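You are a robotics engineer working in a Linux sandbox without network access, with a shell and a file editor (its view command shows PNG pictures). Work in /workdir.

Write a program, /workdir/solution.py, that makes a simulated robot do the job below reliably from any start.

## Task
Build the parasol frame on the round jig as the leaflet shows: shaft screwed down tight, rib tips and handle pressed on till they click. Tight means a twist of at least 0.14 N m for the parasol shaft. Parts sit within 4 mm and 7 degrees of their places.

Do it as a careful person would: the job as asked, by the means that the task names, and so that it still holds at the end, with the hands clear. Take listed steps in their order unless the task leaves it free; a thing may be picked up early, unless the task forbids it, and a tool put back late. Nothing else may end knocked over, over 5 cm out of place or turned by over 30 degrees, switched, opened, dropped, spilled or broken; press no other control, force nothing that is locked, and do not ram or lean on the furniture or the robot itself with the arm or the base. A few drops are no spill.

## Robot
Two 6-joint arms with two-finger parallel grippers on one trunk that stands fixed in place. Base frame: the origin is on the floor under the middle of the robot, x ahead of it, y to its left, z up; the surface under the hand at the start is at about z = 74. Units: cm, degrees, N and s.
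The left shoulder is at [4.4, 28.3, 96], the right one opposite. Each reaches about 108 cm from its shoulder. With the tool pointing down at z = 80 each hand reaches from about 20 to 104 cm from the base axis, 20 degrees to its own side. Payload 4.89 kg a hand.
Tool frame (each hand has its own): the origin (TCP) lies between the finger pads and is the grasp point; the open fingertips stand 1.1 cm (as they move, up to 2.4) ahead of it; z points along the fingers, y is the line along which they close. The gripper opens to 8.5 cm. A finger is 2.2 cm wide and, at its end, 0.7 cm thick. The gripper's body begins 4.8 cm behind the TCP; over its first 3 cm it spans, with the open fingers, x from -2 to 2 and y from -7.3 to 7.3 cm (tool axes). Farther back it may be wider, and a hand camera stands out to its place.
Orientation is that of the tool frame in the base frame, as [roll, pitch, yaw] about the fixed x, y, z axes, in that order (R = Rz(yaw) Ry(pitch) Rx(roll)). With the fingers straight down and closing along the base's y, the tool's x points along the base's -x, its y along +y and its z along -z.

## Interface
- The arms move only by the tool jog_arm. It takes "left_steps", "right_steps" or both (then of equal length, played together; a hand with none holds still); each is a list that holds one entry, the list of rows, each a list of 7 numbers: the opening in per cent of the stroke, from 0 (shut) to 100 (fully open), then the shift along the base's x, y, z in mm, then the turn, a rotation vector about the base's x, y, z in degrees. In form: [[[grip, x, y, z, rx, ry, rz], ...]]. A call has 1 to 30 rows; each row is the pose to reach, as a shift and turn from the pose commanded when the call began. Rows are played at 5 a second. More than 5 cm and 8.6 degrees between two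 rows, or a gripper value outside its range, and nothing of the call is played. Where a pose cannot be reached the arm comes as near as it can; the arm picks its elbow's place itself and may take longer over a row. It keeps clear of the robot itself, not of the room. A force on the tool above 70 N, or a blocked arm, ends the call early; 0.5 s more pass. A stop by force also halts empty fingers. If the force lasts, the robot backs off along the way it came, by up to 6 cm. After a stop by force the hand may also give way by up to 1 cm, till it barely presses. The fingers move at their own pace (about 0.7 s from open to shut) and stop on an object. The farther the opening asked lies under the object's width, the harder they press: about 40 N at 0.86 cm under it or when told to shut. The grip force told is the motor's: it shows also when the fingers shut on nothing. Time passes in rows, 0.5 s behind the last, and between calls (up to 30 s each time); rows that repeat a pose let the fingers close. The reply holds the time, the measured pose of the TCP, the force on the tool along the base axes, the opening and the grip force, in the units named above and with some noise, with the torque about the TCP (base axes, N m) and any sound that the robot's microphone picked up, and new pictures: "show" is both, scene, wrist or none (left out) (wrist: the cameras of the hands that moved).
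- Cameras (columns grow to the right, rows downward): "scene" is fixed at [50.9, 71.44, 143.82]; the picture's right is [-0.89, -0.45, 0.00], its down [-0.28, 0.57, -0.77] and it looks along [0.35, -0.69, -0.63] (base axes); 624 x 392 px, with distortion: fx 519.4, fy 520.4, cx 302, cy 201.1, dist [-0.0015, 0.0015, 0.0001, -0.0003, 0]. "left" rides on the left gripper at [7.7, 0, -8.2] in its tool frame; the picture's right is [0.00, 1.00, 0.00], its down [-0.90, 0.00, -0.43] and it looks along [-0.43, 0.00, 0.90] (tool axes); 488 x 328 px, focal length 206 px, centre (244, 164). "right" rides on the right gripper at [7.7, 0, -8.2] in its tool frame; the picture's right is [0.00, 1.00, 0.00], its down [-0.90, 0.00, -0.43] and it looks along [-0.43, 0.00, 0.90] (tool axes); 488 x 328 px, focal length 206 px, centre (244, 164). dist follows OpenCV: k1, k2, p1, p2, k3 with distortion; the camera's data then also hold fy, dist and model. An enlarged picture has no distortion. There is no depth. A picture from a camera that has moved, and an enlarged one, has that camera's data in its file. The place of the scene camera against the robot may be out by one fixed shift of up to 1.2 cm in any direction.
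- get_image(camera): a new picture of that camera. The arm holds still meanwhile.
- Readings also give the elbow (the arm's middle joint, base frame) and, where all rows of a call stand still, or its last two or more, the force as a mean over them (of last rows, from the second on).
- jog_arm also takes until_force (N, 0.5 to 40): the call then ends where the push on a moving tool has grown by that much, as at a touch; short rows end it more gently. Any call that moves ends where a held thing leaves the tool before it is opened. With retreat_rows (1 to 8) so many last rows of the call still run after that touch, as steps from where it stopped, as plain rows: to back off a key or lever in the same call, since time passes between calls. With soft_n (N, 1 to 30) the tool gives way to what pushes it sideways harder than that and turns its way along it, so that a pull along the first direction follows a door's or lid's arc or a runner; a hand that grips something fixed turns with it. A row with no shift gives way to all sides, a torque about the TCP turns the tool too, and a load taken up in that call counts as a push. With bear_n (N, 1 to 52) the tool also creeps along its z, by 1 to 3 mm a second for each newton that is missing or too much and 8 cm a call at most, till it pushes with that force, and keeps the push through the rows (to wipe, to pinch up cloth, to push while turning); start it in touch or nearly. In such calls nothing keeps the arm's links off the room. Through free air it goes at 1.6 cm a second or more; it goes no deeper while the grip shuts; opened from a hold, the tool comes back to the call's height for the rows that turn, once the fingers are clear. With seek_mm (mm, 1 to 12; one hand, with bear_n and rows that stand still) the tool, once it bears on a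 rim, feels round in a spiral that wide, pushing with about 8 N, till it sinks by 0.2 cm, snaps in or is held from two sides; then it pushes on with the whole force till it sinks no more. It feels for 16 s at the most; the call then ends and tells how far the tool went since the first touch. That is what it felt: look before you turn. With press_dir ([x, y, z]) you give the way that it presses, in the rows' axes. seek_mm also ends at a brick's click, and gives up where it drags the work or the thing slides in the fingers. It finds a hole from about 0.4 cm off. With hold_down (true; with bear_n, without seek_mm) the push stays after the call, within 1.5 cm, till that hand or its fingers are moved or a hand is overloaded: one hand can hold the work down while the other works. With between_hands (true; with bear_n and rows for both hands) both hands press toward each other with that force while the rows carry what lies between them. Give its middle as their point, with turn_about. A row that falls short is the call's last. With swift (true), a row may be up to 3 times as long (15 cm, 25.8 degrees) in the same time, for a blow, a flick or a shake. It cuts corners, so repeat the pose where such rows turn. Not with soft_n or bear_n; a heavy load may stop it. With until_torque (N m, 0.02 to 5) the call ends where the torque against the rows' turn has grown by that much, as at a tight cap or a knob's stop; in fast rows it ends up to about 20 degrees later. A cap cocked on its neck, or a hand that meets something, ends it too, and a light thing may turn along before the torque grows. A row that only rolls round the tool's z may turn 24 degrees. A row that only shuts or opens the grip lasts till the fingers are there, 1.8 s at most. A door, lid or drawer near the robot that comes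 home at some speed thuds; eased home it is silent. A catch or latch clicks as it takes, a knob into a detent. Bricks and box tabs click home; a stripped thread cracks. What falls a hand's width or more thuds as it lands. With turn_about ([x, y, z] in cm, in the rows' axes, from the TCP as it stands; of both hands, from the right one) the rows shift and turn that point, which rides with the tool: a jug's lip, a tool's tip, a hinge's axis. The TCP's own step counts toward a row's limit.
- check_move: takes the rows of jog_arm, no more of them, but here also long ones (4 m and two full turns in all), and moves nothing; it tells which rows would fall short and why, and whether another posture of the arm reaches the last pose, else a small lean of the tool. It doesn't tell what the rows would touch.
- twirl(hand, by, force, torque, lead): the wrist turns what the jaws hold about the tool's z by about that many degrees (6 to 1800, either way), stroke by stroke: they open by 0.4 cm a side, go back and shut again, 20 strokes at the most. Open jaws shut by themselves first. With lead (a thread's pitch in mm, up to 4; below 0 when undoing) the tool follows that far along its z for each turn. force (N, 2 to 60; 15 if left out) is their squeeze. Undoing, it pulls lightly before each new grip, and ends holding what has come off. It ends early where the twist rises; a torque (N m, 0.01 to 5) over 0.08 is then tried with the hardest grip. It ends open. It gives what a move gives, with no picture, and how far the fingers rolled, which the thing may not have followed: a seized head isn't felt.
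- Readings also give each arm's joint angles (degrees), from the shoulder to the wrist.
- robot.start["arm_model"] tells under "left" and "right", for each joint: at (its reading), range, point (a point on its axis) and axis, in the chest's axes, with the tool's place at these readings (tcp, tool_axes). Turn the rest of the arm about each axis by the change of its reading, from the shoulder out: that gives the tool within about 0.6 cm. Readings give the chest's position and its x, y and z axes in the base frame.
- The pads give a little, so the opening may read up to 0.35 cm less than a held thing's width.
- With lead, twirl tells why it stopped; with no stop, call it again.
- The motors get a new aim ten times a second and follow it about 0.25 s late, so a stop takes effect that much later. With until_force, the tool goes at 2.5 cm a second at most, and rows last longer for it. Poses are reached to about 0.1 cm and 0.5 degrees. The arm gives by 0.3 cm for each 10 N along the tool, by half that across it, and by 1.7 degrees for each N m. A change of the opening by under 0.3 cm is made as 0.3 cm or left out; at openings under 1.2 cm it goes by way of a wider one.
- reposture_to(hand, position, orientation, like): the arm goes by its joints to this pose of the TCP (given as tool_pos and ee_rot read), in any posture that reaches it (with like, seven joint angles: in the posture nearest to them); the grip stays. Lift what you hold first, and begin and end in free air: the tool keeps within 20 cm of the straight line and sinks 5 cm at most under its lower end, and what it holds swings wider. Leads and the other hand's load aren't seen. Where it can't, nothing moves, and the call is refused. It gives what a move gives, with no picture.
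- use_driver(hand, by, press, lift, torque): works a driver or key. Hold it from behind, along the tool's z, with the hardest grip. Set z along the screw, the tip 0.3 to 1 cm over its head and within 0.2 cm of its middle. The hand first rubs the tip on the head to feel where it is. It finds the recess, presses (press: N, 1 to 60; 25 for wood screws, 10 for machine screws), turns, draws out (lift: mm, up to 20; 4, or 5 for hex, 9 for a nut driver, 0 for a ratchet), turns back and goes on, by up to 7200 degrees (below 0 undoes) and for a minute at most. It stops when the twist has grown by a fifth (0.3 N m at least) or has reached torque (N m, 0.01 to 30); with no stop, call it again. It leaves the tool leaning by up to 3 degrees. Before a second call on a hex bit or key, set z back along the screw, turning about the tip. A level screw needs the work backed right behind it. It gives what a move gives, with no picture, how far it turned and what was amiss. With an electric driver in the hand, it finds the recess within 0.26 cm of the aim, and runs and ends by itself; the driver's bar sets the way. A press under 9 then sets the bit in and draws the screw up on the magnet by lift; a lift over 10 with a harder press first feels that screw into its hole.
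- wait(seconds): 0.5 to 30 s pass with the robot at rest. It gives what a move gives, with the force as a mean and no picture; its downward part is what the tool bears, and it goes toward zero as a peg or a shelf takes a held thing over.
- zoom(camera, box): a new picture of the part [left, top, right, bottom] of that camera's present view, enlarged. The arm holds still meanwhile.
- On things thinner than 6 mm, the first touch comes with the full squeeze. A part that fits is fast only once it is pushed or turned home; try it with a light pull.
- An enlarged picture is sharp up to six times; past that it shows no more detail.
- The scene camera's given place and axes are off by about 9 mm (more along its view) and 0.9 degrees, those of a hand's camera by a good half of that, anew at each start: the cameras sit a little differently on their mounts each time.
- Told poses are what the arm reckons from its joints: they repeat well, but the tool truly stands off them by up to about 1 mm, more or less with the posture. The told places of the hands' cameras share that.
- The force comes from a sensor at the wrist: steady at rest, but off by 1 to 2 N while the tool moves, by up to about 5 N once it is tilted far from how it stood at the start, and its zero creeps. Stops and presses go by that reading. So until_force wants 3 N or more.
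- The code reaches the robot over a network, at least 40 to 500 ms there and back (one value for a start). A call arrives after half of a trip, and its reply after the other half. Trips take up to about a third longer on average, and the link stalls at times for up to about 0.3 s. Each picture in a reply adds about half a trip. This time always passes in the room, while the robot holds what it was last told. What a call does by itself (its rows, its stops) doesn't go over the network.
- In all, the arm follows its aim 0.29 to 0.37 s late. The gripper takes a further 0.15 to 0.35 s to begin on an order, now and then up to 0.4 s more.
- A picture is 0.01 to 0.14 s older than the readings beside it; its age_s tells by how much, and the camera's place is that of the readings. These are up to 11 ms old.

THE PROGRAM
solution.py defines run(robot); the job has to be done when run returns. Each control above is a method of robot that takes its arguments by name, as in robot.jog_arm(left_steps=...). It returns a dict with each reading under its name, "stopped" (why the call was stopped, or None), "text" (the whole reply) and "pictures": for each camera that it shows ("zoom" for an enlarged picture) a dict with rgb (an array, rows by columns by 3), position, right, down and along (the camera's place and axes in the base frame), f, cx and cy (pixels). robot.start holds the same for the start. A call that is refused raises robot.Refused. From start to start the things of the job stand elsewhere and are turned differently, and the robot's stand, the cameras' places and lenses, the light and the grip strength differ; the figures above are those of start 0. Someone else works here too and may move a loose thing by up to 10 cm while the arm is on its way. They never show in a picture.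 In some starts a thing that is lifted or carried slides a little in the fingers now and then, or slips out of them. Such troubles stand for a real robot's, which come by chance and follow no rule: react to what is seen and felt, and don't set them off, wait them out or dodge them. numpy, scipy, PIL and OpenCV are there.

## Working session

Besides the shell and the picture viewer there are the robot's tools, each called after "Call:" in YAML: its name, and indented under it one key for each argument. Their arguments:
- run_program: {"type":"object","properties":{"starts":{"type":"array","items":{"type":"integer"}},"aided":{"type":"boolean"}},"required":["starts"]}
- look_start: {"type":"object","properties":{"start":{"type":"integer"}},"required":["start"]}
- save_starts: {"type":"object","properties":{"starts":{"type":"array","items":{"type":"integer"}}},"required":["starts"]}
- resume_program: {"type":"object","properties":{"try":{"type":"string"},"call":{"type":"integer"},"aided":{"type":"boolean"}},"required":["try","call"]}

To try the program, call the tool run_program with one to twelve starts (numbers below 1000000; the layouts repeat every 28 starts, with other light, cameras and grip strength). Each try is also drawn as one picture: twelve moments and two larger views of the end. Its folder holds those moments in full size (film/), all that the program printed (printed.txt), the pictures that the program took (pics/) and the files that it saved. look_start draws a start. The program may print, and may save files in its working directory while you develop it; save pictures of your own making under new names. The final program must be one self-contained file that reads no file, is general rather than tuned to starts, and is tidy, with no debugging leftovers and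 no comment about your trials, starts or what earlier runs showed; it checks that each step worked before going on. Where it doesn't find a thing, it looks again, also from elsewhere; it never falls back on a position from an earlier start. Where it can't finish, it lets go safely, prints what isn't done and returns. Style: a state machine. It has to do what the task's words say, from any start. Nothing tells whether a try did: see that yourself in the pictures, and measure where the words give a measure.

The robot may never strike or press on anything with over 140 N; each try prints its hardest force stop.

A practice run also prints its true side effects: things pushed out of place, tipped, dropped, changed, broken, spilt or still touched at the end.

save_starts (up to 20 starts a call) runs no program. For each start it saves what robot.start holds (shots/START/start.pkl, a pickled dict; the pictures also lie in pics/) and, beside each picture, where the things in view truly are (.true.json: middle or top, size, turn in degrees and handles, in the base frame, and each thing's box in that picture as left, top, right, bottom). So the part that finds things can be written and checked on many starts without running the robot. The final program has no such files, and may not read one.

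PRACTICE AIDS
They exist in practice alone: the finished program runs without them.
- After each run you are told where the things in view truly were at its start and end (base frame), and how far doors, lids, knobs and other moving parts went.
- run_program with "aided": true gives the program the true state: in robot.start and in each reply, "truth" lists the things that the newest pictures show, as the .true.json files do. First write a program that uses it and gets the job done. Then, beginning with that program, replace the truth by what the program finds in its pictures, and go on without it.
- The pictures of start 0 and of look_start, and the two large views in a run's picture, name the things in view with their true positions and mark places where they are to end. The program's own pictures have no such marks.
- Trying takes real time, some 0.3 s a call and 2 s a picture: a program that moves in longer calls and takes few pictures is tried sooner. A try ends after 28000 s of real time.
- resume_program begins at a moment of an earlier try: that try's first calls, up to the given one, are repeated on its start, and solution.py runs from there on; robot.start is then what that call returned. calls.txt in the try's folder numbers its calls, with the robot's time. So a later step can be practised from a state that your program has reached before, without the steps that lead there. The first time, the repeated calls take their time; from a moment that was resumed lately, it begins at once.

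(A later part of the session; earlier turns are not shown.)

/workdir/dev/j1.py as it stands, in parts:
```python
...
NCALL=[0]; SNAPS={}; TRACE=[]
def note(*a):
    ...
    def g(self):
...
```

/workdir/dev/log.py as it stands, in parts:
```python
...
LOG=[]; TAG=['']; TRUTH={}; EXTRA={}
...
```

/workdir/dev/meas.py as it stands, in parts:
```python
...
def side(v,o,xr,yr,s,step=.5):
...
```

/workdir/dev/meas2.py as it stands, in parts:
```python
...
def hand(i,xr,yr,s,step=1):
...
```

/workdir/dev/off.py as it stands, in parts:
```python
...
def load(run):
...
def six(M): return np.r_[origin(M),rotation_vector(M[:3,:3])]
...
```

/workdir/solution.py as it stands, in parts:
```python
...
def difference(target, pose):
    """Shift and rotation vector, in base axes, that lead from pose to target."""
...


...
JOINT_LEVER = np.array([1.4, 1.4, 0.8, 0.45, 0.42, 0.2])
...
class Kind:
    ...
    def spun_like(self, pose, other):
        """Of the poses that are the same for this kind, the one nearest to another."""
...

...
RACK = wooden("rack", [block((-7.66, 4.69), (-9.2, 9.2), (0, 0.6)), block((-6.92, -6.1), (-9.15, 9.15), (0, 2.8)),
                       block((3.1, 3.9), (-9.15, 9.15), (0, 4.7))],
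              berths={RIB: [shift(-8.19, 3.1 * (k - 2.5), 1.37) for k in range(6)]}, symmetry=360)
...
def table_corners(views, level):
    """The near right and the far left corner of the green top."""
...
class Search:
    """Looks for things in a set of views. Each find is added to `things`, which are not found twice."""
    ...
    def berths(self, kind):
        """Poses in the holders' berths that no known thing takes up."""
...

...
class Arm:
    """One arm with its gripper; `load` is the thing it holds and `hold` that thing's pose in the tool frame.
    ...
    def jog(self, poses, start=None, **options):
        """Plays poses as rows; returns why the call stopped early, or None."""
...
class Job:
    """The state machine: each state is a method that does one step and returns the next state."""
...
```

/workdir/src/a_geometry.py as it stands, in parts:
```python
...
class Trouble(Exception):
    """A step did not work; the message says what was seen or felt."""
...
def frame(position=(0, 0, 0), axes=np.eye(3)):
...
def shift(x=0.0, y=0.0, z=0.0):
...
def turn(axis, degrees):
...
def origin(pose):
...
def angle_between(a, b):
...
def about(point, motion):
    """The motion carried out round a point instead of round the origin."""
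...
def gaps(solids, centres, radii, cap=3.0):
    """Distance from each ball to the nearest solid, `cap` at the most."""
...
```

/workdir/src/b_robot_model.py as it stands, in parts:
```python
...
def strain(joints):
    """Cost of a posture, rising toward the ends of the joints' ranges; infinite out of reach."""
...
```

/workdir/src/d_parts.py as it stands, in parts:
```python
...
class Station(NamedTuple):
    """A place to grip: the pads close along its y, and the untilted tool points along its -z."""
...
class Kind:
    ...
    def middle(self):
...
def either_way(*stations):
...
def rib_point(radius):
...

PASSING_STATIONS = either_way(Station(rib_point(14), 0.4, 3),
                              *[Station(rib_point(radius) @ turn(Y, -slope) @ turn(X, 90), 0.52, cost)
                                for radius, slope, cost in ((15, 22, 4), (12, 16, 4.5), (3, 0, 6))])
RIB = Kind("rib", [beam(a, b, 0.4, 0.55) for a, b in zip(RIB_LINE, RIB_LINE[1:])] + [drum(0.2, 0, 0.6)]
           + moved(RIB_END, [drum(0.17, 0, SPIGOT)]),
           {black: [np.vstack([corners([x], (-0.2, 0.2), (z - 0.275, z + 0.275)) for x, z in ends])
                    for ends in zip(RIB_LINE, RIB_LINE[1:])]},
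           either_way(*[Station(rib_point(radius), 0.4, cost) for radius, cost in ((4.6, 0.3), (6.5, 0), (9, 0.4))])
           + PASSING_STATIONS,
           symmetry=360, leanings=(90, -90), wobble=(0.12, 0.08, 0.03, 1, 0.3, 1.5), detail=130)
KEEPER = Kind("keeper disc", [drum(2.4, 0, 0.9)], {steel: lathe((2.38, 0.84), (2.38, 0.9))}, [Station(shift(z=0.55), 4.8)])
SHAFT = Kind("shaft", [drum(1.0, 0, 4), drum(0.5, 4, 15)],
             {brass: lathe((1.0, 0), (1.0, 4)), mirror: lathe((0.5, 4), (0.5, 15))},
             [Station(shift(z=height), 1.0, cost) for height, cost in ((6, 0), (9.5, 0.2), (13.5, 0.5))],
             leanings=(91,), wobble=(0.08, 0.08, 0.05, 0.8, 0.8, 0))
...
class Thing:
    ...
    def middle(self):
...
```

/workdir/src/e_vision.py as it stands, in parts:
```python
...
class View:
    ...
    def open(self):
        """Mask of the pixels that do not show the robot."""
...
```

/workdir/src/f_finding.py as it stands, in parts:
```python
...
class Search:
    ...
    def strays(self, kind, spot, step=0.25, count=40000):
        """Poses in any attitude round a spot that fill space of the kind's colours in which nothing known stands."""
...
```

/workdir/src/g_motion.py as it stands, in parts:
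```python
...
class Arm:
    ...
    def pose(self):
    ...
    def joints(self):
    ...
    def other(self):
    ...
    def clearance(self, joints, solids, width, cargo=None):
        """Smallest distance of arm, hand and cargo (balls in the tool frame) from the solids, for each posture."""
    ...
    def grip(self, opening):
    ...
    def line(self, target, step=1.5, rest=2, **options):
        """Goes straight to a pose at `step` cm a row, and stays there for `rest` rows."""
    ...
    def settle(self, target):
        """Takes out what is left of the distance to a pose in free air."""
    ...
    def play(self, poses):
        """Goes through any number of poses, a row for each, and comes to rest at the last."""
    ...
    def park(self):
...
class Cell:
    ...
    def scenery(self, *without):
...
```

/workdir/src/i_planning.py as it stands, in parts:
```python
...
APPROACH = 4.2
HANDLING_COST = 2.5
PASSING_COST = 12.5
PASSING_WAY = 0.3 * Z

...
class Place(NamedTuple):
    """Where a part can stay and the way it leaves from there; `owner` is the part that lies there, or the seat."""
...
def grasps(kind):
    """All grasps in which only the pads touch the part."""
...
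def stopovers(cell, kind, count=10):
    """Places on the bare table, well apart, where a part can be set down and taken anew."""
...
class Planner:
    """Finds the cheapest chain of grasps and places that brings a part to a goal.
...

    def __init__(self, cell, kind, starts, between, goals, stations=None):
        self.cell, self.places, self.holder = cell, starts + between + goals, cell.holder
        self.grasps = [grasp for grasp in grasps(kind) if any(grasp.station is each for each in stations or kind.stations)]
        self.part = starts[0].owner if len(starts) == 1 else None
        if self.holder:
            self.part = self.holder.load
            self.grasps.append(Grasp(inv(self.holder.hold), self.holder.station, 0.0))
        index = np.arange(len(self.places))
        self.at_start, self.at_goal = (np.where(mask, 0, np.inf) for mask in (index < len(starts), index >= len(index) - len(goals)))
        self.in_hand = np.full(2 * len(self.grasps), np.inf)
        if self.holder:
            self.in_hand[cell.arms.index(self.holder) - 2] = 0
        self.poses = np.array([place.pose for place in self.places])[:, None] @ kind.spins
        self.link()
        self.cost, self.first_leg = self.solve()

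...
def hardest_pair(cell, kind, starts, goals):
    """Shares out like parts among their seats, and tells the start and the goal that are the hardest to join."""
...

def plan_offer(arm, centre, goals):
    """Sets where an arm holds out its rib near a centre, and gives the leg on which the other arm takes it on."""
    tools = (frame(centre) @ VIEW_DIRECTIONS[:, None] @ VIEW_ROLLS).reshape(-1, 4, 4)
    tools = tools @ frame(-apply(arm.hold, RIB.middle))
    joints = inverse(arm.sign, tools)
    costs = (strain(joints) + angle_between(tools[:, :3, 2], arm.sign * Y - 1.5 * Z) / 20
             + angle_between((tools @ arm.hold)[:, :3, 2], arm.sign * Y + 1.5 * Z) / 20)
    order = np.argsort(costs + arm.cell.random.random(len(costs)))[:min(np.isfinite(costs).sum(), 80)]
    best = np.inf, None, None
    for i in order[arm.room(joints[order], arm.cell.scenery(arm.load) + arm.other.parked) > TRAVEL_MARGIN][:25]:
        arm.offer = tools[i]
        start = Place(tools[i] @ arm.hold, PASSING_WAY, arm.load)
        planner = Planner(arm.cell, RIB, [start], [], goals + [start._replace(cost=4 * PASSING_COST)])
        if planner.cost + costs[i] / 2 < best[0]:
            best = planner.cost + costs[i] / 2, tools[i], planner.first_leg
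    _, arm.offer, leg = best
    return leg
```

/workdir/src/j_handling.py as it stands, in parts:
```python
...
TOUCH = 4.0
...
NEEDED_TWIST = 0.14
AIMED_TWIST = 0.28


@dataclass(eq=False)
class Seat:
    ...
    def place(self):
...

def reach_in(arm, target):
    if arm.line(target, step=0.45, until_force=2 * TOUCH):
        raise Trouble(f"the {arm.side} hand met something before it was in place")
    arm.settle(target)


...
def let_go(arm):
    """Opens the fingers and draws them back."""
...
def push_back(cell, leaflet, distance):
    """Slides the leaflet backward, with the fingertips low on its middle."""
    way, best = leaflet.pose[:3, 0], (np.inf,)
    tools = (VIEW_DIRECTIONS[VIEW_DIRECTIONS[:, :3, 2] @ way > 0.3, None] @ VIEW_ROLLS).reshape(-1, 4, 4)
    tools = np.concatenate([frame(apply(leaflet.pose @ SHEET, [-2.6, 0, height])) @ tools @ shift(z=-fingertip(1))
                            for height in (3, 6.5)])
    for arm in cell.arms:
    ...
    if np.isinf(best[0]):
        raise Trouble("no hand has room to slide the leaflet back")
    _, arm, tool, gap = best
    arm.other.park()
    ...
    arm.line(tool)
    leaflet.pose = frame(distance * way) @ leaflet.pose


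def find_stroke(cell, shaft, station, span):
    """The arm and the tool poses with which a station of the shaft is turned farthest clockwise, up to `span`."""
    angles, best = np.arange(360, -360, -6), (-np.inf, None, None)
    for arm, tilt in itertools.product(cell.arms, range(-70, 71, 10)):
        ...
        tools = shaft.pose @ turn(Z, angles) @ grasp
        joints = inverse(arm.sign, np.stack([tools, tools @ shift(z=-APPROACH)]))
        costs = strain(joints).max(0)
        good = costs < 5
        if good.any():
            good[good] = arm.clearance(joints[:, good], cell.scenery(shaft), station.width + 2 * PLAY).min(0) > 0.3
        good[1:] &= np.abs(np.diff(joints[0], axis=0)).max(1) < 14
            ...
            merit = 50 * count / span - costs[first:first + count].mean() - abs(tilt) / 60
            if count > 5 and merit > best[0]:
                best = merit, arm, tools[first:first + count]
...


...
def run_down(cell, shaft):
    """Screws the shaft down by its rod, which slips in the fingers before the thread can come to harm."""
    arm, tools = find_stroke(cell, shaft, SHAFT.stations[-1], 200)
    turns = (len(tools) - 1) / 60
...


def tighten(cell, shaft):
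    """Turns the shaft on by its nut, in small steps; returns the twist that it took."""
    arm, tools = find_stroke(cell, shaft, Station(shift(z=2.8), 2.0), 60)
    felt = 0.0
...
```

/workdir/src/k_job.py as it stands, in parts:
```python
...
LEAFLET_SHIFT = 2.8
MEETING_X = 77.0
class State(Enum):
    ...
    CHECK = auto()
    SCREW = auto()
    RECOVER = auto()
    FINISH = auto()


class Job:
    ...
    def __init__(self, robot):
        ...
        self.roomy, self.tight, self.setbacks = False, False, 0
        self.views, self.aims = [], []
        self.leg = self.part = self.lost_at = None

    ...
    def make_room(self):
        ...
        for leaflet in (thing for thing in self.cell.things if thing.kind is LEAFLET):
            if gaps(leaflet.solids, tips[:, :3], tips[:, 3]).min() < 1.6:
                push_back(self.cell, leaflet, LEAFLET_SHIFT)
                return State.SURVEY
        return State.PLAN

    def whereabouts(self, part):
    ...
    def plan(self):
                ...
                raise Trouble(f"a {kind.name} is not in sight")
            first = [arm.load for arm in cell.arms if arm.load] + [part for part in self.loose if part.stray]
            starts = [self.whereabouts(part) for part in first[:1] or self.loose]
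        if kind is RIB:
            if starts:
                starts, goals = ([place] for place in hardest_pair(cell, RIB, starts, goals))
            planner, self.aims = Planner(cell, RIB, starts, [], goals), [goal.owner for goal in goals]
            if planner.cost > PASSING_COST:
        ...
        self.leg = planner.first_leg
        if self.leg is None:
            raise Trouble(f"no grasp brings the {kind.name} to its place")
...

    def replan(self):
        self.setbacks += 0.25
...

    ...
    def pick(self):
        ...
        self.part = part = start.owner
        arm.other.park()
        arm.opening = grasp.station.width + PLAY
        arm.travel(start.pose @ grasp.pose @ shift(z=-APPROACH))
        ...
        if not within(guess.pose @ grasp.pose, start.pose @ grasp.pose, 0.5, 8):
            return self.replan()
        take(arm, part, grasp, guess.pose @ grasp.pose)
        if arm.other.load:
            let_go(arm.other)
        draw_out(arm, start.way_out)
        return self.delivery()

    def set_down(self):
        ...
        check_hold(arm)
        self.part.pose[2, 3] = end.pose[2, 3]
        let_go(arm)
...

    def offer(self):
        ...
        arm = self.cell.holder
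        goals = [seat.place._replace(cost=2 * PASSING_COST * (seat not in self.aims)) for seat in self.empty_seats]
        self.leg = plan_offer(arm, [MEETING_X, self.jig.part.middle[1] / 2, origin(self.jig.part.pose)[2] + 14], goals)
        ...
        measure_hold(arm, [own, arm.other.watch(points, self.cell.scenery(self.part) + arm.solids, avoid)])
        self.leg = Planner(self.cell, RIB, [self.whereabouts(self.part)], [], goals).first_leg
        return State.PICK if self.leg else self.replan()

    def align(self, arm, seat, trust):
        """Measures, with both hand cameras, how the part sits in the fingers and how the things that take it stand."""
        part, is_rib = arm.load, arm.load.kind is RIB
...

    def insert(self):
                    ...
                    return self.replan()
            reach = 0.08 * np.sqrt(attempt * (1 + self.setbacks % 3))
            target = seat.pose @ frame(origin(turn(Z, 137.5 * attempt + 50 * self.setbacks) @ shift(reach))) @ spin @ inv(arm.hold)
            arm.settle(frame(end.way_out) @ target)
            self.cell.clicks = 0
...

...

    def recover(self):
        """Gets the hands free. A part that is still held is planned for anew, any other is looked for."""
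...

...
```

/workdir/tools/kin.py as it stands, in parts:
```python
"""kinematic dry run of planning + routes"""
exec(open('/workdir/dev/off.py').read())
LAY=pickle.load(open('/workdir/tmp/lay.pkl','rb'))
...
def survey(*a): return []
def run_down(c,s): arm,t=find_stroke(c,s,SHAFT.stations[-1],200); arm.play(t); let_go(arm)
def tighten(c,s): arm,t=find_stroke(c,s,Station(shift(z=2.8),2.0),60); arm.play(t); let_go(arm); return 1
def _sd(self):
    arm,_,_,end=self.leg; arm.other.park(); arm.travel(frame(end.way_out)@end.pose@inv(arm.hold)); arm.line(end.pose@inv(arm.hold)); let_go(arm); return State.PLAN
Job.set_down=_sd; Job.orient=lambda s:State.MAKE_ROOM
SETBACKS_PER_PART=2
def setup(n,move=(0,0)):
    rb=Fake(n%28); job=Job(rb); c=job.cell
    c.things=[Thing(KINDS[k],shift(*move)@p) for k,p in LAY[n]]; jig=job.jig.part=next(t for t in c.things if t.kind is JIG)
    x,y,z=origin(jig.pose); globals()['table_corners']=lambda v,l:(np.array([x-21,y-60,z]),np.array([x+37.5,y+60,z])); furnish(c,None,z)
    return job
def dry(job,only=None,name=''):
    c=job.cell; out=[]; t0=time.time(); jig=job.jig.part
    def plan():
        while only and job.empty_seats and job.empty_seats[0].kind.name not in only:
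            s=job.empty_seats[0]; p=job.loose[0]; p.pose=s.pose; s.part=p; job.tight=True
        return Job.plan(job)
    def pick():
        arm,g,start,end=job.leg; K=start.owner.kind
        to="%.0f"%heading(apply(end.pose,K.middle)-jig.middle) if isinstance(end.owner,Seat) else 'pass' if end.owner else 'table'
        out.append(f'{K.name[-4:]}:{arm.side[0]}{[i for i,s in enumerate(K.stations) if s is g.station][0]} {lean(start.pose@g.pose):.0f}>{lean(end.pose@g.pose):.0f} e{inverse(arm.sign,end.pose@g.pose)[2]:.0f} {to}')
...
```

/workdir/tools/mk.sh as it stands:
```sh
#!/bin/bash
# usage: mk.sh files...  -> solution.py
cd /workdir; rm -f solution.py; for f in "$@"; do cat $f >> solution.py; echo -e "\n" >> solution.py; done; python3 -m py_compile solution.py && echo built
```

```bash
cd /workdir && tools/e <<'E'
sub('d_','either_way(Station(rib_point(14), 0.4, 3),','either_way(Station(rib_point(14), 0.4, 3), Station(rib_point(2.1), 0.4, 5),')
sub('i_','''def plan_offer(''','''def plan_rib(cell, starts, goals):
    """The next leg for a rib: to a seat if that is easy, else a lift after which it is passed to the other hand."""
    direct = Planner(cell, RIB, starts, [], goals)
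    if not starts or direct.cost < (np.inf if any(arm.load for arm in cell.arms) else PASSING_COST):
        return direct.first_leg
    return (Planner(cell, RIB, starts, [], starts, PASSING_STATIONS).first_leg or direct.first_leg
            or Planner(cell, RIB, starts, [], starts).first_leg)


def plan_offer(''')
s=open('/workdir/src/k_job.py').read()
i=s.index('            planner, self.aims ='); j=s.index('        if self.leg is None:',i)
s=s[:i]+'''            self.leg, self.aims = plan_rib(cell, starts, goals), [goal.owner for goal in goals]
            if self.leg is None and cell.holder:
                return State.OFFER
        else:
            self.leg = Planner(cell, kind, starts, stopovers(cell, kind), goals[:1]).first_leg
'''+s[j:]
open('/workdir/src/k_job.py','w').write(s)
E
export OMP_NUM_THREADS=1 OPENBLAS_NUM_THREADS=1; (timeout 560 python3 tools/kin.py all 4,0,5 4,0,-5 4,0,-10 8,5,-5 11,5,5 > tmp/k2.txt 2>&1 &); timeout 560 python3 tools/kin.py all 4 7,5,-5 10,5,0 13,5,-5 6,10,0; cat tmp/k2.txt
```

```text
MAKE_ROOM: no hand has room to slide the leaflet back
MAKE_ROOM: no hand has room to slide the leaflet back
The parasol frame is built.
== 4,0,5 jig [92.  1.] t=970 cpu=53 rown:l2 20>20 e40 -113 | rib:l2 40>40 e18 -90 | rib:l2 40>40 e22 30 | rib:l2 20>20 e28 90 | rib:l2 30>30 e27 -30 | rib:l2 10>10 e29 -150 | rib:l3 10>10 e51 150 | disc:r0 30>30 e43 67 | haft:r2 30>30 e44 67 | nner:r0 30>30 e47 67 | ndle:r0 16>80 e64 67 |  tip:r1 1>1 e41 table |  tip:r0 21>61 e27 -30 |  tip:r1 1>1 e73 table |  tip:l0 11>55 e30 30 |  tip:r1 1>1 e38 table |  tip:r0 9>19 e48 -90 |  tip:r1 1>1 e72 table |  tip:l0 9>19 e50 90 |  tip:r1 1>1 e73 table |  tip:r0 9>12 e51 -150 |  tip:r1 1>1 e72 table |  tip:l0 9>12 e54 150
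MAKE_ROOM: no hand has room to slide the leaflet back
PLAN: no grasp brings the rib tip to its place
PLAN: no grasp brings the rib tip to its place
Not done: rib tip, rib tip, rib tip, rib tip, rib tip
== 4,0,-5 jig [92. -9.] t=611 cpu=59 rown:r2 10>10 e38 -113 | rib:l8 0>0 e64 pass | rib:r7 0>20 e42 -90 | rib:l8 0>0 e67 pass | rib:r7 14>20 e87 -150 | rib:r2 40>40 e33 90 | rib:l2 50>50 e25 -30 | rib:r2 30>30 e42 30 | rib:l3 10>10 e32 150 | disc:r0 20>20 e46 67 | haft:r1 20>20 e41 67 | nner:r0 30>30 e54 67 | ndle:r0 16>80 e77 67 |  tip:r1 1>1 e48 table |  tip:r0 21>51 e36 -30
MAKE_ROOM: no hand has room to slide the leaflet back
PLAN: no grasp brings the rib tip to its place
PLAN: no grasp brings the rib tip to its place
Not done: rib tip, rib tip, rib tip, rib tip, rib tip
== 4,0,-10 jig [ 92. -14.] t=624 cpu=61 rown:r0 10>10 e43 -113 | rib:l8 0>0 e59 pass | rib:r7 0>20 e43 -90 | rib:l8 0>0 e61 pass | rib:r7 14>20 e90 -150 | rib:l3 10>10 e12 150 | rib:r2 40>40 e39 90 | rib:r2 30>30 e42 -30 | rib:r2 20>20 e34 30 | disc:r0 20>20 e50 67 | haft:r1 20>20 e46 67 | nner:r0 30>30 e57 67 | ndle:r0 16>80 e80 67 |  tip:r1 1>1 e49 table |  tip:r0 11>43 e37 -30Traceback (most recent call last):
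  File "/workdir/tools/kin.py", line 62, in <module>
    n,*mv=map(int,a.split(',')); dry(setup(n,mv or (0,0)),None if sys.argv[1]=='all' else sys.argv[1].split(','),a)
                                 ~~~^^^^^^^^^^^^^^^^^^^^^^^^^^^^^^^^^^^^^^^^^^^^^^^^^^^^^^^^^^^^^^^^^^^^^^^^^^^^^^^
  File "/workdir/tools/kin.py", line 58, in dry
    job.plan,job.pick=plan,pick; job.run()
                                 ~~~~~~~^^
  File "/workdir/src/k_job.py", line 50, in run
    self.finish()
    ~~~~~~~~~~~^^
  File "/workdir/src/k_job.py", line 283, in finish
    step()
    ~~~~^^
  File "/workdir/src/k_job.py", line 274, in put_away
    self.leg = Planner(self.cell, self.part.kind, [], [], stopovers(self.cell, self.part.kind)).first_leg
               ~~~~~~~^^^^^^^^^^^^^^^^^^^^^^^^^^^^^^^^^^^^^^^^^^^^^^^^^^^^^^^^^^^^^^^^^^^^^^^^^
  File "/workdir/src/i_planning.py", line 90, in __init__
    self.poses = np.array([place.pose for place in self.places])[:, None] @ kind.spins
                 ~~~~~~~~~~~~~~~~~~~~~~~~~~~~~~~~~~~~~~~~~~~~~~~~~~~~~~~~~^~~~~~~~~~~~
ValueError: matmul: Input operand 1 has a mismatch in its core dimension 0, with gufunc signature (n?,k),(k,m?)->(n?,m?) (size 4 is different from 1)
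```

```bash
cd /workdir && tools/e <<'E'
sub('i_','np.array([place.pose for place in self.places])[:, None] @ kind.spins','np.reshape([place.pose for place in self.places], (-1, 1, 4, 4)) @ kind.spins')
E
export OMP_NUM_THREADS=1 OPENBLAS_NUM_THREADS=1; timeout 560 python3 tools/kin.py rib 4
```

```text
MAKE_ROOM: no hand has room to slide the leaflet back
Not done: rib, rib, rib, keeper disc, shaft, runner, handle, rib tip, rib tip, rib tip, rib tip, rib tip, rib tip
== 4 jig [92. -4.] t=474 cpu=141 rib:l8 0>0 e75 pass | rib:r7 14>20 e83 -150 | rib:l8 0>0 e69 pass | rib:r7 25>20 e39 -90 | rib:l8 0>0 e66 pass | rib:r7 65>60 e64 150 | rib:l8 0>0 e71 pass | rib:r7 15>15 e77 pass | rib:l8 3>3 e58 pass | rib:r7 14>14 e68 pass | rib:l8 10>10 e66 pass | rib:r7 0>0 e66 pass | rib:l8 14>14 e47 pass | rib:r7 0>0 e54 pass
```

```bash
cd /workdir && tools/e <<'E'
sub('d_','''PASSING_STATIONS = either_way(Station(rib_point(14), 0.4, 3), Station(rib_point(2.1), 0.4, 5),
                              *[Station(rib_point(radius) @ turn(Y, -slope) @ turn(X, 90), 0.52, cost)
                                for radius, slope, cost in ((15, 22, 4), (12, 16, 4.5), (3, 0, 6))])
''','''RIB_SIDES = [Station(rib_point(radius), 0.4, cost) for radius, cost in ((4.6, 0.3), (6.5, 0), (9, 0.4), (14, 3))]
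RIB_EDGES = [Station(rib_point(radius) @ turn(Y, -slope) @ turn(X, 90), 0.52, cost)
             for radius, slope, cost in ((15, 22, 4), (12, 16, 5), (3, 0, 8))]
''','''           either_way(*[Station(rib_point(radius), 0.4, cost) for radius, cost in ((4.6, 0.3), (6.5, 0), (9, 0.4))])
           + PASSING_STATIONS,
''','''           either_way(*RIB_SIDES, *RIB_EDGES),
''')
s=open('/workdir/src/i_planning.py').read()
i=s.index('def plan_rib'); j=s.index('def plan_offer'); open('/workdir/src/i_planning.py','w').write(s[:i]+s[j:])
sub('i_',', goals, stations=None):',', goals):','[grasp for grasp in grasps(kind) if any(grasp.station is each for each in stations or kind.stations)]','list(grasps(kind))',
'PASSING_COST = 12.5\n','','start._replace(cost=4 * PASSING_COST)','start._replace(cost=40)',
'''    """Sets where an arm holds out its rib near a centre, and gives the leg on which the other arm takes it on."""''','''    """Sets where an arm holds out its rib near a centre, so that the other arm can take it, and on to a goal if possible."""''',
'best = np.inf, None, None\n    for i in order','best = np.inf, None\n    for i in order','''tools[i], planner.first_leg
    _, arm.offer, leg = best
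    return leg''','''tools[i]
    arm.offer = best[1]
    if arm.offer is None:
        raise Trouble("the rib cannot be passed to the other hand")''')
s=open('/workdir/src/k_job.py').read()
def rep(a,b,new):
    global s
    i=s.index(a); j=s.index(b,i); s=s[:i]+new+s[j:]
rep('        if kind is RIB:\n            if starts','        if self.leg is None:\n            raise Trouble(f"no grasp','''        if kind is not RIB:
            self.leg = Planner(cell, kind, starts, stopovers(cell, kind), goals[:1]).first_leg
        elif starts:
            self.leg = self.plan_rib(starts, goals)
        else:
            self.leg = Planner(cell, RIB, [], [], goals).first_leg
            if self.leg is None:
                return State.OFFER
''')
s=s.replace('''    def replan(self):''','''    def plan_rib(self, starts, goals):
        """A hard seat may be reached by way of an easy one. A rib that reaches none is lifted to be passed on."""
        start, goal = hardest_pair(self.cell, RIB, starts, goals)
        spares = [Place(rib.part.pose, owner=rib.part, cost=5 * HANDLING_COST) for rib in self.ribs if rib.part]
        upright = not start.owner.stray and angle_between(start.pose[:3, 2], Z) < 20
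        return (Planner(self.cell, RIB, [start] + (spares if upright else []), goals, [goal]).first_leg
                or Planner(self.cell, RIB, [start], [], [start]).first_leg)

    def replan(self):''')
rep('        goals = [seat.place._replace(cost=2 * PASSING','        arm.other.park()\n        arm.park()','''        _, y, level = origin(self.jig.part.pose)
        plan_offer(arm, [MEETING_X, y / 2, level + 14], [seat.place for seat in self.empty_seats])
''')
rep('        self.leg = Planner(self.cell, RIB, [self.whereabouts(self.part)]','\n    def align','        return self.replan()\n')
s=s.replace('self.views, self.aims = [], []','self.views = []').replace('''        if arm.other.load:
            let_go(arm.other)
''','''        part.stray = False
        for rib in self.ribs:
            rib.part = None if rib.part is part else rib.part
        if arm.other.load:
            let_go(arm.other)
''').replace('''        self.part.pose[2, 3] = end''','''        self.part.pose[2, 3] = end''').replace('''            first = [arm.load for arm in cell.arms if arm.load] + [part for part in self.loose if part.stray]
            starts = [self.whereabouts(part) for part in first[:1] or self.loose]
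''','''            strays = [part for part in self.loose if part.stray]
            starts = [self.whereabouts(part) for part in strays[:1] or self.loose]
''').replace('''        return self.replan()

    def align''','''        self.part.stray = True
        return self.replan()

    def align''')
open('/workdir/src/k_job.py','w').write(s)
E
export OMP_NUM_THREADS=1 OPENBLAS_NUM_THREADS=1; (timeout 560 python3 tmp/t3.py > tmp/k2.txt 2>&1 &); timeout 560 python3 tools/kin.py all 4 7,5,-5 10,5,0 13,5,-5 6,10,0; cat tmp/k2.txt
```

```text
MAKE_ROOM: no hand has room to slide the leaflet back
The parasol frame is built.
== 4 jig [92. -4.] t=1063 cpu=74 rown:r1 20>20 e40 -113 | rib:l2 40>40 e31 -30 | rib:r2 40>40 e44 30 | rib:l5 0>0 e34 150 | rib:r2 20>20 e32 -90 | rib:l3 10>10 e43 150 | rib:l3 30>30 e28 90 | rib:l4 10>10 e18 -150 | rib:l2 40>40 e31 -30 | rib:l3 10>10 e43 150 | disc:r0 20>20 e45 67 | haft:r1 20>20 e42 67 | nner:r0 30>30 e49 67 | ndle:r0 16>80 e69 67 |  tip:r1 1>1 e45 table |  tip:r0 21>61 e35 -30 |  tip:r1 1>1 e38 table |  tip:l0 21>61 e21 30 |  tip:r1 1>1 e43 table |  tip:r0 9>19 e53 -90 |  tip:r1 1>1 e37 table |  tip:l0 1>26 e38 90 |  tip:r1 1>1 e77 table |  tip:r0 9>12 e57 -150 |  tip:r1 1>1 e39 table |  tip:l0 9>12 e46 150
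PLAN: no grasp brings the rib tip to its place
PLAN: no grasp brings the rib tip to its place
Not done: rib tip, rib tip, rib tip, rib tip, rib tip
== 7,5,-5 jig [92. -4.] t=610 cpu=28 rown:r1 20>20 e43 168 | rib:l5 0>0 e34 150 | rib:r2 20>20 e32 -90 | rib:l2 20>20 e24 -150 | rib:r2 40>40 e25 90 | rib:r2 40>40 e46 30 | rib:l2 40>40 e31 -30 | rib:l3 10>10 e43 150 | disc:r0 20>20 e42 -12 | haft:r0 40>40 e54 -12 | nner:r0 30>30 e52 -12 | ndle:r0 17>70 e58 -12 |  tip:r1 1>1 e56 table |  tip:r0 21>61 e34 -30
PLAN: no grasp brings the rib tip to its place
PLAN: no grasp brings the rib tip to its place
Not done: rib tip, rib tip, rib tip, rib tip, rib tip, rib tip
== 10,5,0 jig [92. -9.] t=580 cpu=21 rown:r0 30>30 e61 29 | rib:l3 10>10 e32 150 | rib:r2 20>20 e38 -90 | rib:l3 10>10 e32 150 | rib:r3 10>10 e60 -150 | rib:r2 40>40 e41 -30 | rib:r2 40>40 e53 30 | rib:r2 40>40 e34 90 | rib:l3 10>10 e32 150 | disc:r0 10>10 e38 -151 | haft:r0 50>50 e74 -151 | nner:r0 30>30 e61 -151 | ndle:r0 15>90 e72 -151
MAKE_ROOM: no hand has room to slide the leaflet back
PLAN: no grasp brings the rib tip to its place
PLAN: no grasp brings the rib tip to its place
Not done: rib tip, rib tip, rib tip, rib tip, rib tip, rib tip
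== 13,5,-5 jig [92. -4.] t=531 cpu=23 rown:r2 20>20 e46 -152 | rib:l2 10>10 e43 150 | rib:r3 20>20 e33 -90 | rib:l4 10>10 e18 -150 | rib:r2 40>40 e26 90 | rib:l2 40>40 e31 -30 | rib:l2 10>10 e43 150 | rib:r2 30>30 e34 30 | disc:r0 10>10 e29 28 | haft:r0 40>40 e66 28 | nner:r0 30>30 e56 28 | ndle:r0 23>23 e78 table | ndle:r0 27>60 e73 28
PLAN: no grasp brings the rib tip to its place
PLAN: no grasp brings the rib tip to its place
Not done: rib tip, rib tip, rib tip, rib tip, rib tip
== 6,10,0 jig [92. -9.] t=625 cpu=30 rown:r1 30>30 e55 41 | rib:l3 10>10 e32 150 | rib:r2 20>20 e38 -90 | rib:l3 10>10 e32 150 | rib:r3 10>10 e60 -150 | rib:r2 40>40 e34 90 | rib:r2 30>30 e34 -30 | rib:r2 30>30 e42 30 | rib:l3 10>10 e32 150 | disc:r0 30>30 e62 -139 | haft:r0 50>50 e72 -139 | nner:r0 30>30 e59 -139 | ndle:r0 7>80 e62 -139 |  tip:r1 1>1 e81 table |  tip:r0 21>51 e36 -30
The parasol frame is built.
== 0 jig [82.  1.] t=135 cpu=29 rib:l8 0>0 e100 pass | rib:r0 27>27 e84 pass | rib:l7 43>50 e77 -150
The parasol frame is built.
== 9 jig [87.  1.] t=83 cpu=8 rib:l8 0>0 e76 pass | rib:r0 38>0 e28 -90
PICK: the right arm has no free way to [78. -7. 87.]
The parasol frame is built.
== 1 jig [82. -4.] t=105 cpu=25 rib:l8 0>0 e82 pass | rib:r0 27>27 e86 pass | rib:l7 10>20 e65 90
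The parasol frame is built.
== 5 jig [82. -9.] t=133 cpu=20 rib:l8 0>0 e60 pass | rib:r0 27>27 e88 pass | rib:l7 3>20 e89 150
MAKE_ROOM: no hand has room to slide the leaflet back
The parasol frame is built.
== 11 jig [ 87. -14.] t=80 cpu=9 rib:l8 0>0 e67 pass | rib:r0 42>30 e54 90
The parasol frame is built.
== 13 jig [87.  1.] t=136 cpu=14 rib:l10 0>0 e71 pass | rib:r0 39>39 e93 pass | rib:l7 7>0 e71 150
MAKE_ROOM: no hand has room to slide the leaflet back
PLAN: no grasp brings the rib to its place
Not done: rib, keeper disc, shaft, runner, handle, rib tip, rib tip, rib tip, rib tip, rib tip, rib tip
== 4 jig [92. -4.] t=6 cpu=0 
The parasol frame is built.
== 7 jig [87.  1.] t=84 cpu=10 rib:l8 0>0 e97 pass | rib:r1 38>0 e40 -150
MAKE_ROOM: no hand has room to slide the leaflet back
Traceback (most recent call last):
  File "/workdir/tools/kin.py", line 62, in <module>
    n,*mv=map(int,a.split(',')); dry(setup(n,mv or (0,0)),None if sys.argv[1]=='all' else sys.argv[1].split(','),a)
                                 ~~~^^^^^^^^^^^^^^^^^^^^^^^^^^^^^^^^^^^^^^^^^^^^^^^^^^^^^^^^^^^^^^^^^^^^^^^^^^^^^^^
  File "/workdir/tools/kin.py", line 58, in dry
    job.plan,job.pick=plan,pick; job.run()
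                                 ~~~~~~~^^
  File "/workdir/src/k_job.py", line 50, in run
    self.finish()
    ~~~~~~~~~~~^^
  File "/workdir/src/k_job.py", line 283, in finish
    self.leg = Planner(self.cell, self.part.kind, [], [], stopovers(self.cell, self.part.kind)).first_leg
        ^^^^^^
  File "/workdir/src/k_job.py", line 274, in put_away
    arm.grip(arm.width + PLAY)
           ~^^^^^^^^^^^^^^^^^^
  File "/workdir/src/i_planning.py", line 90, in __init__
    self.link()
    
ValueError: matmul: Input operand 1 has a mismatch in its core dimension 0, with gufunc signature (n?,k),(k,m?)->(n?,m?) (size 4 is different from 1)
```

```bash
cd /workdir && tools/e <<'E'
sub('j_','''    """Slides the leaflet backward, with the fingertips low on its middle."""''','''    """Slides the leaflet backward, with the fingertips low on its middle; tells whether a hand could reach it."""''',
'''        raise Trouble("no hand has room to slide the leaflet back")
''','''        return False
''','''    leaflet.pose = frame(distance * way) @ leaflet.pose
''','''    leaflet.pose = frame(distance * way) @ leaflet.pose
    return True
''','''def find_stroke(cell, shaft, station, span):
    """The arm and the tool poses with which a station of the shaft is turned farthest clockwise, up to `span`."""
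''','''def begin_stroke(cell, shaft, station, least, span, lift=0.0):
    """Puts an open hand round a station of the shaft where it can turn it farthest clockwise, up to `span`.

    Returns the arm and the tool poses of that stroke.
    """
''','np.stack([tools, tools @ shift(z=-APPROACH)]))\n        costs = strain(joints).max(0)\n        good','np.stack([tools, tools @ shift(z=-APPROACH), shift(z=lift) @ tools]))\n        costs = strain(joints).max(0)\n        good',
'arm.clearance(joints[:, good], cell.scenery(shaft)','arm.clearance(joints[:2, good], cell.scenery(shaft)','if count > 5 and','if 6 * count > least and',
'find_stroke(cell, shaft, SHAFT.stations[-1], 200)','begin_stroke(cell, shaft, SHAFT.stations[-1], 30, 200)','find_stroke(cell, shaft, Station(shift(z=2.8), 2.0), 60)','begin_stroke(cell, shaft, Station(shift(z=2.8), 2.0), 30, 60)',
'''    let_go(arm)
    return felt''','''    let_go(arm)
    return felt


def turn_frame(cell, shaft, things):
    """Lifts the frame by its shaft and sets it back one fork farther clockwise; the poses of `things` turn along."""
    arm, tools = begin_stroke(cell, shaft, Station(shift(z=9.2), 1.0), 60, 60, FRAME_LIFT)
    up = shift(z=FRAME_LIFT)
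    arm.grip(0)
    arm.line(up @ tools[0], step=0.3)
    arm.play(up @ tools.repeat(2, axis=0))
    for thing in things:
        thing.pose = about(things[0].middle, turn(Z, -60)) @ thing.pose
    for attempt in range(15):
        target = frame(spiral(attempt, 0.08)) @ tools[-1]
        arm.settle(up @ target)
        arm.line(shift(z=-0.3) @ target, step=0.12, until_force=TOUCH + 2)
        if origin(arm.pose)[2] < origin(target)[2] + 0.7:
            return let_go(arm)
    raise Trouble("the frame does not go back into the jig")''','''AIMED_TWIST = 0.28
''','''AIMED_TWIST = 0.28
FRAME_LIFT = 2.6
''','''def reach_in(''','''def spiral(count, spacing):
    """The count-th of evenly spread points round the origin of the x-y plane."""
    return origin(turn(Z, 137.5 * count) @ shift(spacing * np.sqrt(count)))


def reach_in(''')
sub('k_','''    SCREW = auto()
''','''    SCREW = auto()
    TURN = auto()
''','''            if gaps(leaflet.solids, tips[:, :3], tips[:, 3]).min() < 1.6:
                push_back(self.cell, leaflet, LEAFLET_SHIFT)
                return State.SURVEY
''','''            if gaps(leaflet.solids, tips[:, :3], tips[:, 3]).min() < 1.6 and push_back(self.cell, leaflet, LEAFLET_SHIFT):
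                return State.SURVEY
''','''            self.leg = Planner(cell, kind, starts, stopovers(cell, kind), goals[:1]).first_leg
''','''            legs = (Planner(cell, kind, starts, stopovers(cell, kind), [goal]).first_leg for goal in goals)
            self.leg = next(filter(None, legs), None)
            if self.leg is None and starts and origin(goals[0].pose)[0] > self.jig.part.middle[0] + 5:
                return State.TURN
''','''    def recover(self):''','''    def turn(self):
        """Brings a rib whose end is out of reach round to the side."""
        turn_frame(self.cell, self.shaft.part, [self.jig.part] + self.fitted)
        self.setbacks += 1
        return self.replan()

    def recover(self):''','''            reach = 0.08 * np.sqrt(attempt * (1 + self.setbacks % 3))
            target = seat.pose @ frame(origin(turn(Z, 137.5 * attempt + 50 * self.setbacks) @ shift(reach))) @ spin @ inv(arm.hold)
''','''            aside = spiral(attempt and attempt + 6 * int(self.setbacks % 3), 0.08)
            target = seat.pose @ frame(aside) @ spin @ inv(arm.hold)
''')
E
sed -i 's/find_stroke(c,s,SHAFT.stations\[-1\],200)/begin_stroke(c,s,SHAFT.stations[-1],30,200)/; s/find_stroke(c,s,Station(shift(z=2.8),2.0),60)/begin_stroke(c,s,Station(shift(z=2.8),2.0),30,60)/' tools/kin.py
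sed -i 's/^    job.plan,job.pick=plan,pick; job.run()/    job.turn=lambda:(Job.turn(job),out.append("TURN"))[0]\n&/' tools/kin.py
export OMP_NUM_THREADS=1 OPENBLAS_NUM_THREADS=1; (timeout 560 python3 tools/kin.py "rib tip" 4,0,-5 4,0,-10 8,5,-5 11,5,5 > tmp/k1.txt 2>&1 &); timeout 560 python3 tools/kin.py "rib tip" 7,5,-5 10,5,0 13,5,-5 6,10,0; sleep 20; cat tmp/k1.txt
```

```text
The parasol frame is built.
== 7,5,-5 jig [92. -4.] t=475 cpu=54  tip:r1 1>1 e57 table |  tip:r0 21>61 e34 -30 |  tip:r1 1>1 e57 table |  tip:r0 1>26 e49 -90 |  tip:r1 1>1 e33 table |  tip:l0 1>26 e38 90 |  tip:r1 1>1 e56 table |  tip:r0 9>12 e57 -150 |  tip:r1 15>1 e57 table |  tip:r0 1>26 e53 150 | TURN |  tip:r1 15>1 e58 table |  tip:r0 21>61 e34 -30
The parasol frame is built.
== 10,5,0 jig [92. -9.] t=457 cpu=54  tip:r1 1>1 e69 table |  tip:r0 21>51 e37 -30 |  tip:r1 1>1 e34 table |  tip:l0 9>19 e36 90 |  tip:r1 1>1 e69 table |  tip:r0 1>26 e55 -90 |  tip:r1 1>1 e69 table |  tip:r0 9>12 e47 150 |  tip:r1 15>1 e70 table |  tip:r0 1>22 e48 -150 | TURN |  tip:r1 15>1 e68 table |  tip:r0 21>51 e36 -30
The parasol frame is built.
== 13,5,-5 jig [92. -4.] t=448 cpu=48  tip:r1 1>1 e58 table |  tip:r0 11>54 e33 -30 |  tip:r1 1>1 e78 table |  tip:l0 19>14 e48 90 |  tip:r1 1>1 e58 table |  tip:r0 1>26 e50 -90 |  tip:r1 1>1 e57 table |  tip:r0 9>12 e38 150 |  tip:r1 15>1 e56 table |  tip:r0 9>12 e58 -150 | TURN |  tip:r1 15>1 e59 table |  tip:r0 21>61 e35 -30
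The parasol frame is built.
== 6,10,0 jig [92. -9.] t=459 cpu=36  tip:r1 1>1 e81 table |  tip:r0 21>51 e36 -30 |  tip:r1 1>1 e81 table |  tip:r0 1>26 e55 -90 |  tip:r1 1>1 e50 table |  tip:l0 9>19 e36 90 |  tip:r1 1>1 e81 table |  tip:r0 1>22 e48 -150 |  tip:r1 1>1 e81 table |  tip:r0 9>12 e47 150 | TURN |  tip:r1 15>1 e81 table |  tip:r0 21>51 e36 -30
The parasol frame is built.
== 4,0,-5 jig [92. -9.] t=476 cpu=51  tip:r1 1>1 e48 table |  tip:r0 21>51 e36 -30 |  tip:r1 1>1 e46 table |  tip:r0 9>19 e57 -90 |  tip:r1 1>1 e50 table |  tip:l0 9>19 e36 90 |  tip:r1 1>1 e48 table |  tip:r0 1>22 e48 -150 |  tip:r1 1>1 e48 table |  tip:r0 9>12 e47 150 | TURN |  tip:r2 1>1 e49 table |  tip:r0 21>51 e36 -30
The parasol frame is built.
== 4,0,-10 jig [ 92. -14.] t=468 cpu=48  tip:r1 1>1 e49 table |  tip:r0 11>43 e37 -30 |  tip:r1 1>1 e47 table |  tip:r0 9>12 e37 -90 |  tip:r1 1>1 e57 table |  tip:r0 1>26 e36 90 |  tip:r1 1>1 e57 table |  tip:r0 1>22 e53 -150 |  tip:r1 1>1 e57 table |  tip:r0 1>22 e44 150 | TURN |  tip:r2 1>1 e57 table |  tip:r0 11>43 e37 -30
The parasol frame is built.
== 8,5,-5 jig [92. -4.] t=479 cpu=55  tip:r1 1>1 e67 table |  tip:r0 21>61 e35 -30 |  tip:r1 1>1 e67 table |  tip:r0 1>26 e50 -90 |  tip:r1 1>15 e41 table |  tip:l0 1>26 e38 90 |  tip:r1 15>1 e68 table |  tip:r0 9>12 e57 -150 |  tip:r1 15>1 e66 table |  tip:r0 9>12 e38 150 | TURN |  tip:r1 30>1 e68 table |  tip:r0 21>61 e35 -30
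The parasol frame is built.
== 11,5,5 jig [92. -9.] t=455 cpu=39  tip:r1 1>1 e81 table |  tip:r0 21>51 e37 -30 |  tip:r1 1>1 e81 table |  tip:r0 1>37 e44 90 |  tip:r1 1>1 e81 table |  tip:r0 1>26 e55 -90 |  tip:r1 1>1 e81 table |  tip:r0 9>12 e47 150 |  tip:r1 1>1 e81 table |  tip:r0 1>22 e48 -150 | TURN |  tip:r1 1>1 e82 table |  tip:r0 21>51 e37 -30
```

```bash
cd /workdir && python3 - <<'E'
import pickle
L=pickle.load(open('tmp/lay.pkl','rb'))
R={n:[p[:2,3].round(1).tolist() for k,p in L[n] if k=='rack'][0] for n in L}
open('dev/fault.py','w').write(f'RACKS={R}\n'+'''
PLANS={0:{'rib':1,'rib tip':2},1:{'rib':3,'rib tip':4},2:{'crown':1,'runner':1},4:{},5:{'rib':6,'rib tip':7},6:{'shaft':1,'turn':1},
       7:{'rib':2,'handle':1},8:{'keeper disc':1,'handle':1,'turn':1},9:{'rib':5,'rib tip':3},10:{'crown':1,'shaft':1},11:{'runner':1,'keeper disc':1,'turn':1},13:{'rib':4,'rib tip':6},3:{},12:{}}
FAULT=dict(plan=None,count={},armed=False)
_plan=Job.plan
def plan_(self):
    if FAULT['plan'] is None:
        r=next(t for t in self.cell.things if t.kind is RACK); n=min(RACKS,key=lambda n:norm(origin(r.pose)[:2]-RACKS[n])); FAULT['plan']=PLANS[n]
        FAULT['rng']=np.random.default_rng(int(1e4*r.pose[0,3]))
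    if FAULT['plan'].get('turn') and len(self.fitted)==16 and not self.cell.holder:
        FAULT['plan']['turn']=0; return State.TURN
    return _plan(self)
Job.plan=plan_
_follow=Arm.follow
def follow(self,way):
    if self.load and FAULT['armed']:
        FAULT['armed']=False; nodes=np.vstack([self.joints,way]); s=np.r_[0,np.cumsum(norm(np.diff(nodes,axis=0)*JOINT_LEVER,axis=1))]
        at=s[-1]*min(FAULT['rng'].uniform(.1,1.15),.999); k=np.searchsorted(s,at)
        _follow(self,list(nodes[1:k])+[np.array([np.interp(at,s,c) for c in nodes.T])])
        print('inject',self.load.kind.name,self.load.middle.round(),NCALL[0]); self.grip(self.width+1.6); self.jog([self.pose]*5)
        raise Trouble('injected')
    return _follow(self,way)
Arm.follow=follow
_take=take
def take(arm,part,*a):
    _take(arm,part,*a); n=part.kind.name; c=FAULT['count']; c[n]=c.get(n,0)+1; FAULT['armed']=FAULT['plan'].get(n)==c[n]
''')
E
cat >> dev/j1.py <<'E'
_find=Search.find
def find(self,kind,seats=(),spot=None):
    t=_find(self,kind,seats,spot)
    if t is None or (spot is not None and not any(norm(origin(h.pose@b)-origin(t.pose))<1 for h in self.things for b in h.kind.berths.get(kind,[]))): note('  found',kind.name,t and (t.middle,'stray' if t.stray else 'flat',angle_between(t.pose[:3,2],Z).round()))
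    return t
Search.find=find
_mh=measure_hold
def measure_hold(arm,views,*a,**k):
    b=arm.load.pose; n=len(TRACE)
    try: _mh(arm,views,*a,**k)
    finally:
        own=[x for x in TRACE[n:] if x.startswith('  fit '+arm.load.kind.name+' sup')]; rest=TRACE[n+1:TRACE.index(own[1],n+1)]; TRACE[n:]=[own[0]]+rest+[own[1],own[-1]]
    note('  hold d',six(inv(b)@arm.load.pose)); LOG[-1]['fits']=LOG[-1]['fits'][:2]+[[(arm.load.kind.name,arm.load.pose)]+[(m.kind.name,m.pose) for m in (a[0] if a else [])]]
E
cp -r src bak/src_04; tools/mk.sh src/*.py dev/log.py dev/j1.py dev/fault.py; python3 -m pyflakes solution.py 2>&1 | head
cat > tmp/f2.py <<'E'
exec(open('/workdir/dev/off.py').read())
for run in sys.argv[2:]:
    D,V=load(run); L=D['log']
    ends=[i for i in range(len(L)-1) if L[i]['tag']=='survey' and L[i+1]['tag']!='survey']; e=ends[-1]
    views=V[e-17:e+1]; things=V[e+1].things; jig=things[0]; table=table_corners(views,jig.pose[2,3]); Search.berths=lambda s,k:[]
    for n in sys.argv[1].split(','):
        c=[t for t in things if t.kind.name==n]
        for t in c[:1]+c[3:4]:
            t0=time.time(); S=Search(views,table,[x for x in things if x is not t]); g=S.find(t.kind,[],t.middle+[3,-4,0]); M=frame(t.kind.middle)
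            print(run,n,g and (g.stray,np.r_[difference(t.kind.spun_like(g.pose,t.pose)@M,t.pose@M)].round(1)),'%.0fs'%(time.time()-t0),flush=True)
E
python3 tmp/f2.py "rib,crown,rib tip,keeper disc" 018_start2 018_start6 018_start11
cat > tmp/f4.py <<'E'
exec(open('/workdir/dev/off.py').read())
for run in sys.argv[1:]:
    D,V=load(run); L=D['log']; out=[]
    for i,l in enumerate(L):
        if l['tag']=='insert' and l.get('fits') and len(out)<17:
            n,p=l['fits'][0][0]; c=V[i].cell; c.things=V[i].things; arm=getattr(c,V[i-1].side); t0=time.time()
            arm.load=min((t for t in c.things if t.kind.name==n),key=lambda t:norm(origin(t.pose)-origin(p))); b=arm.load.pose; arm.hold=inv(arm.pose)@b
            try: measure_hold(arm,V[i-1:i+1],c.things[:1]); d=six(inv(b)@arm.load.pose); out.append('%s %.2f/%.1f'%(n[-3:],norm(d[:3]),norm(d[3:])))
            except Trouble as e: out.append(n+' !!')
    print(run,' | '.join(out),'%.0fs'%(time.time()-t0))
E
python3 tmp/f4.py 018_start2 018_start11 018_start1 018_start3
```

```text
built
python3.13: No module named pyflakes
018_start2 rib (True, array([ 0. , -0. , -0.1, -0.3, -1.5, -0. ])) 6s
018_start2 rib (True, array([-0.1, -0. ,  0.1,  0.7, -0.5,  0.1])) 5s
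018_start2 crown (False, array([  -1. ,    0.8,    1.3,  -83.7,  100.9, -120.6])) 9s
018_start2 rib tip (False, array([ 0. ,  0. ,  0. ,  0. , -0. ,  2.3])) 1s
018_start2 rib tip (False, array([-0. , -0. , -0. , -0. ,  0. , -0.4])) 1s
018_start2 keeper disc (False, array([0., 0., 0., 0., 0., 0.])) 0s
018_start6 rib (True, array([ -0.1,  -0. ,  -0.5, 167.6,  48.2,  39.9])) 5s
018_start6 rib (True, array([  2. ,   0.6,   0.6, -45.8, -12.2, 173.6])) 6s
018_start6 crown (False, array([ 0. , -0. ,  0. , -0. , -0.1, -0. ])) 11s
018_start6 rib tip (False, array([0., 0., 0., 0., 0., 0.])) 1s
018_start6 rib tip (False, array([ -0.1,  -0.1,  -0. ,  -1.8,  -0.3, 176.9])) 1s
018_start6 keeper disc (False, array([0., 0., 0., 0., 0., 0.])) 0s
018_start11 rib (True, array([   1.1,   -0.1,    0.3,   44.8,   -0.3, -174.3])) 6s
018_start11 rib (True, array([  4.8,   0.9,   2.5,  63. ,  24.8, 130.6])) 5s
018_start11 crown (False, array([ 0. , -0. , -0. , -0. , -0.1,  0. ])) 10s
018_start11 rib tip (False, array([0., 0., 0., 0., 0., 0.])) 1s
018_start11 rib tip (False, array([ 0., -0., -0.,  0., -0.,  0.])) 1s
018_start11 keeper disc (True, array([-0. ,  0.1,  0. , -1.7, -0.5,  5.2])) 2s
018_start2 own 5.15/178.8 | rib 0.04/0.1 | rib 0.19/2.0 | rib 0.07/0.7 | rib 0.06/0.6 | rib 0.09/1.0 | rib 0.11/1.1 | rib 0.06/0.5 | rib 0.09/0.9 | rib 0.08/0.9 | rib 0.03/0.4 | rib 0.10/1.1 | rib 0.06/0.8 | rib 0.11/1.1 | rib 0.08/1.0 | rib 0.15/1.5 | rib 0.08/0.6 1s
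018_start11 own 0.04/0.4 | own 0.02/0.2 | rib 0.22/0.8 | rib 0.16/2.0 | rib 0.04/0.3 | rib 0.04/0.4 | rib 0.04/0.4 | rib 0.04/0.4 | rib 0.04/0.4 | rib 0.03/0.4 | rib 0.04/0.3 | rib 0.04/0.4 | rib 0.03/0.4 1s
018_start1 own 0.03/0.1 | own 0.02/0.1 | rib 0.04/0.4 | rib 0.02/0.2 | rib 0.02/0.1 | rib 0.05/0.3 | rib 0.01/0.2 | rib 0.03/0.2 | rib 0.01/0.1 | isc 0.01/0.8 | aft 0.02/0.1 | ner 0.04/0.6 | dle 0.06/0.7 | tip 0.01/0.2 | tip 0.02/0.2 | tip 0.01/0.1 | tip 0.01/0.1 0s
018_start3 own 0.08/0.2 | rib 0.03/0.4 | rib 0.02/0.2 | rib 0.04/0.2 | rib 0.04/0.4 | rib 0.03/0.2 | rib 0.02/0.0 | rib 0.02/0.1 | rib 0.03/0.2 | rib 0.03/0.1 | isc 0.04/0.3 | aft 0.10/0.3 | ner 0.05/0.1 | dle 0.01/0.1 | tip 0.02/0.4 | tip 0.02/0.5 | tip 0.01/0.2 0s
```

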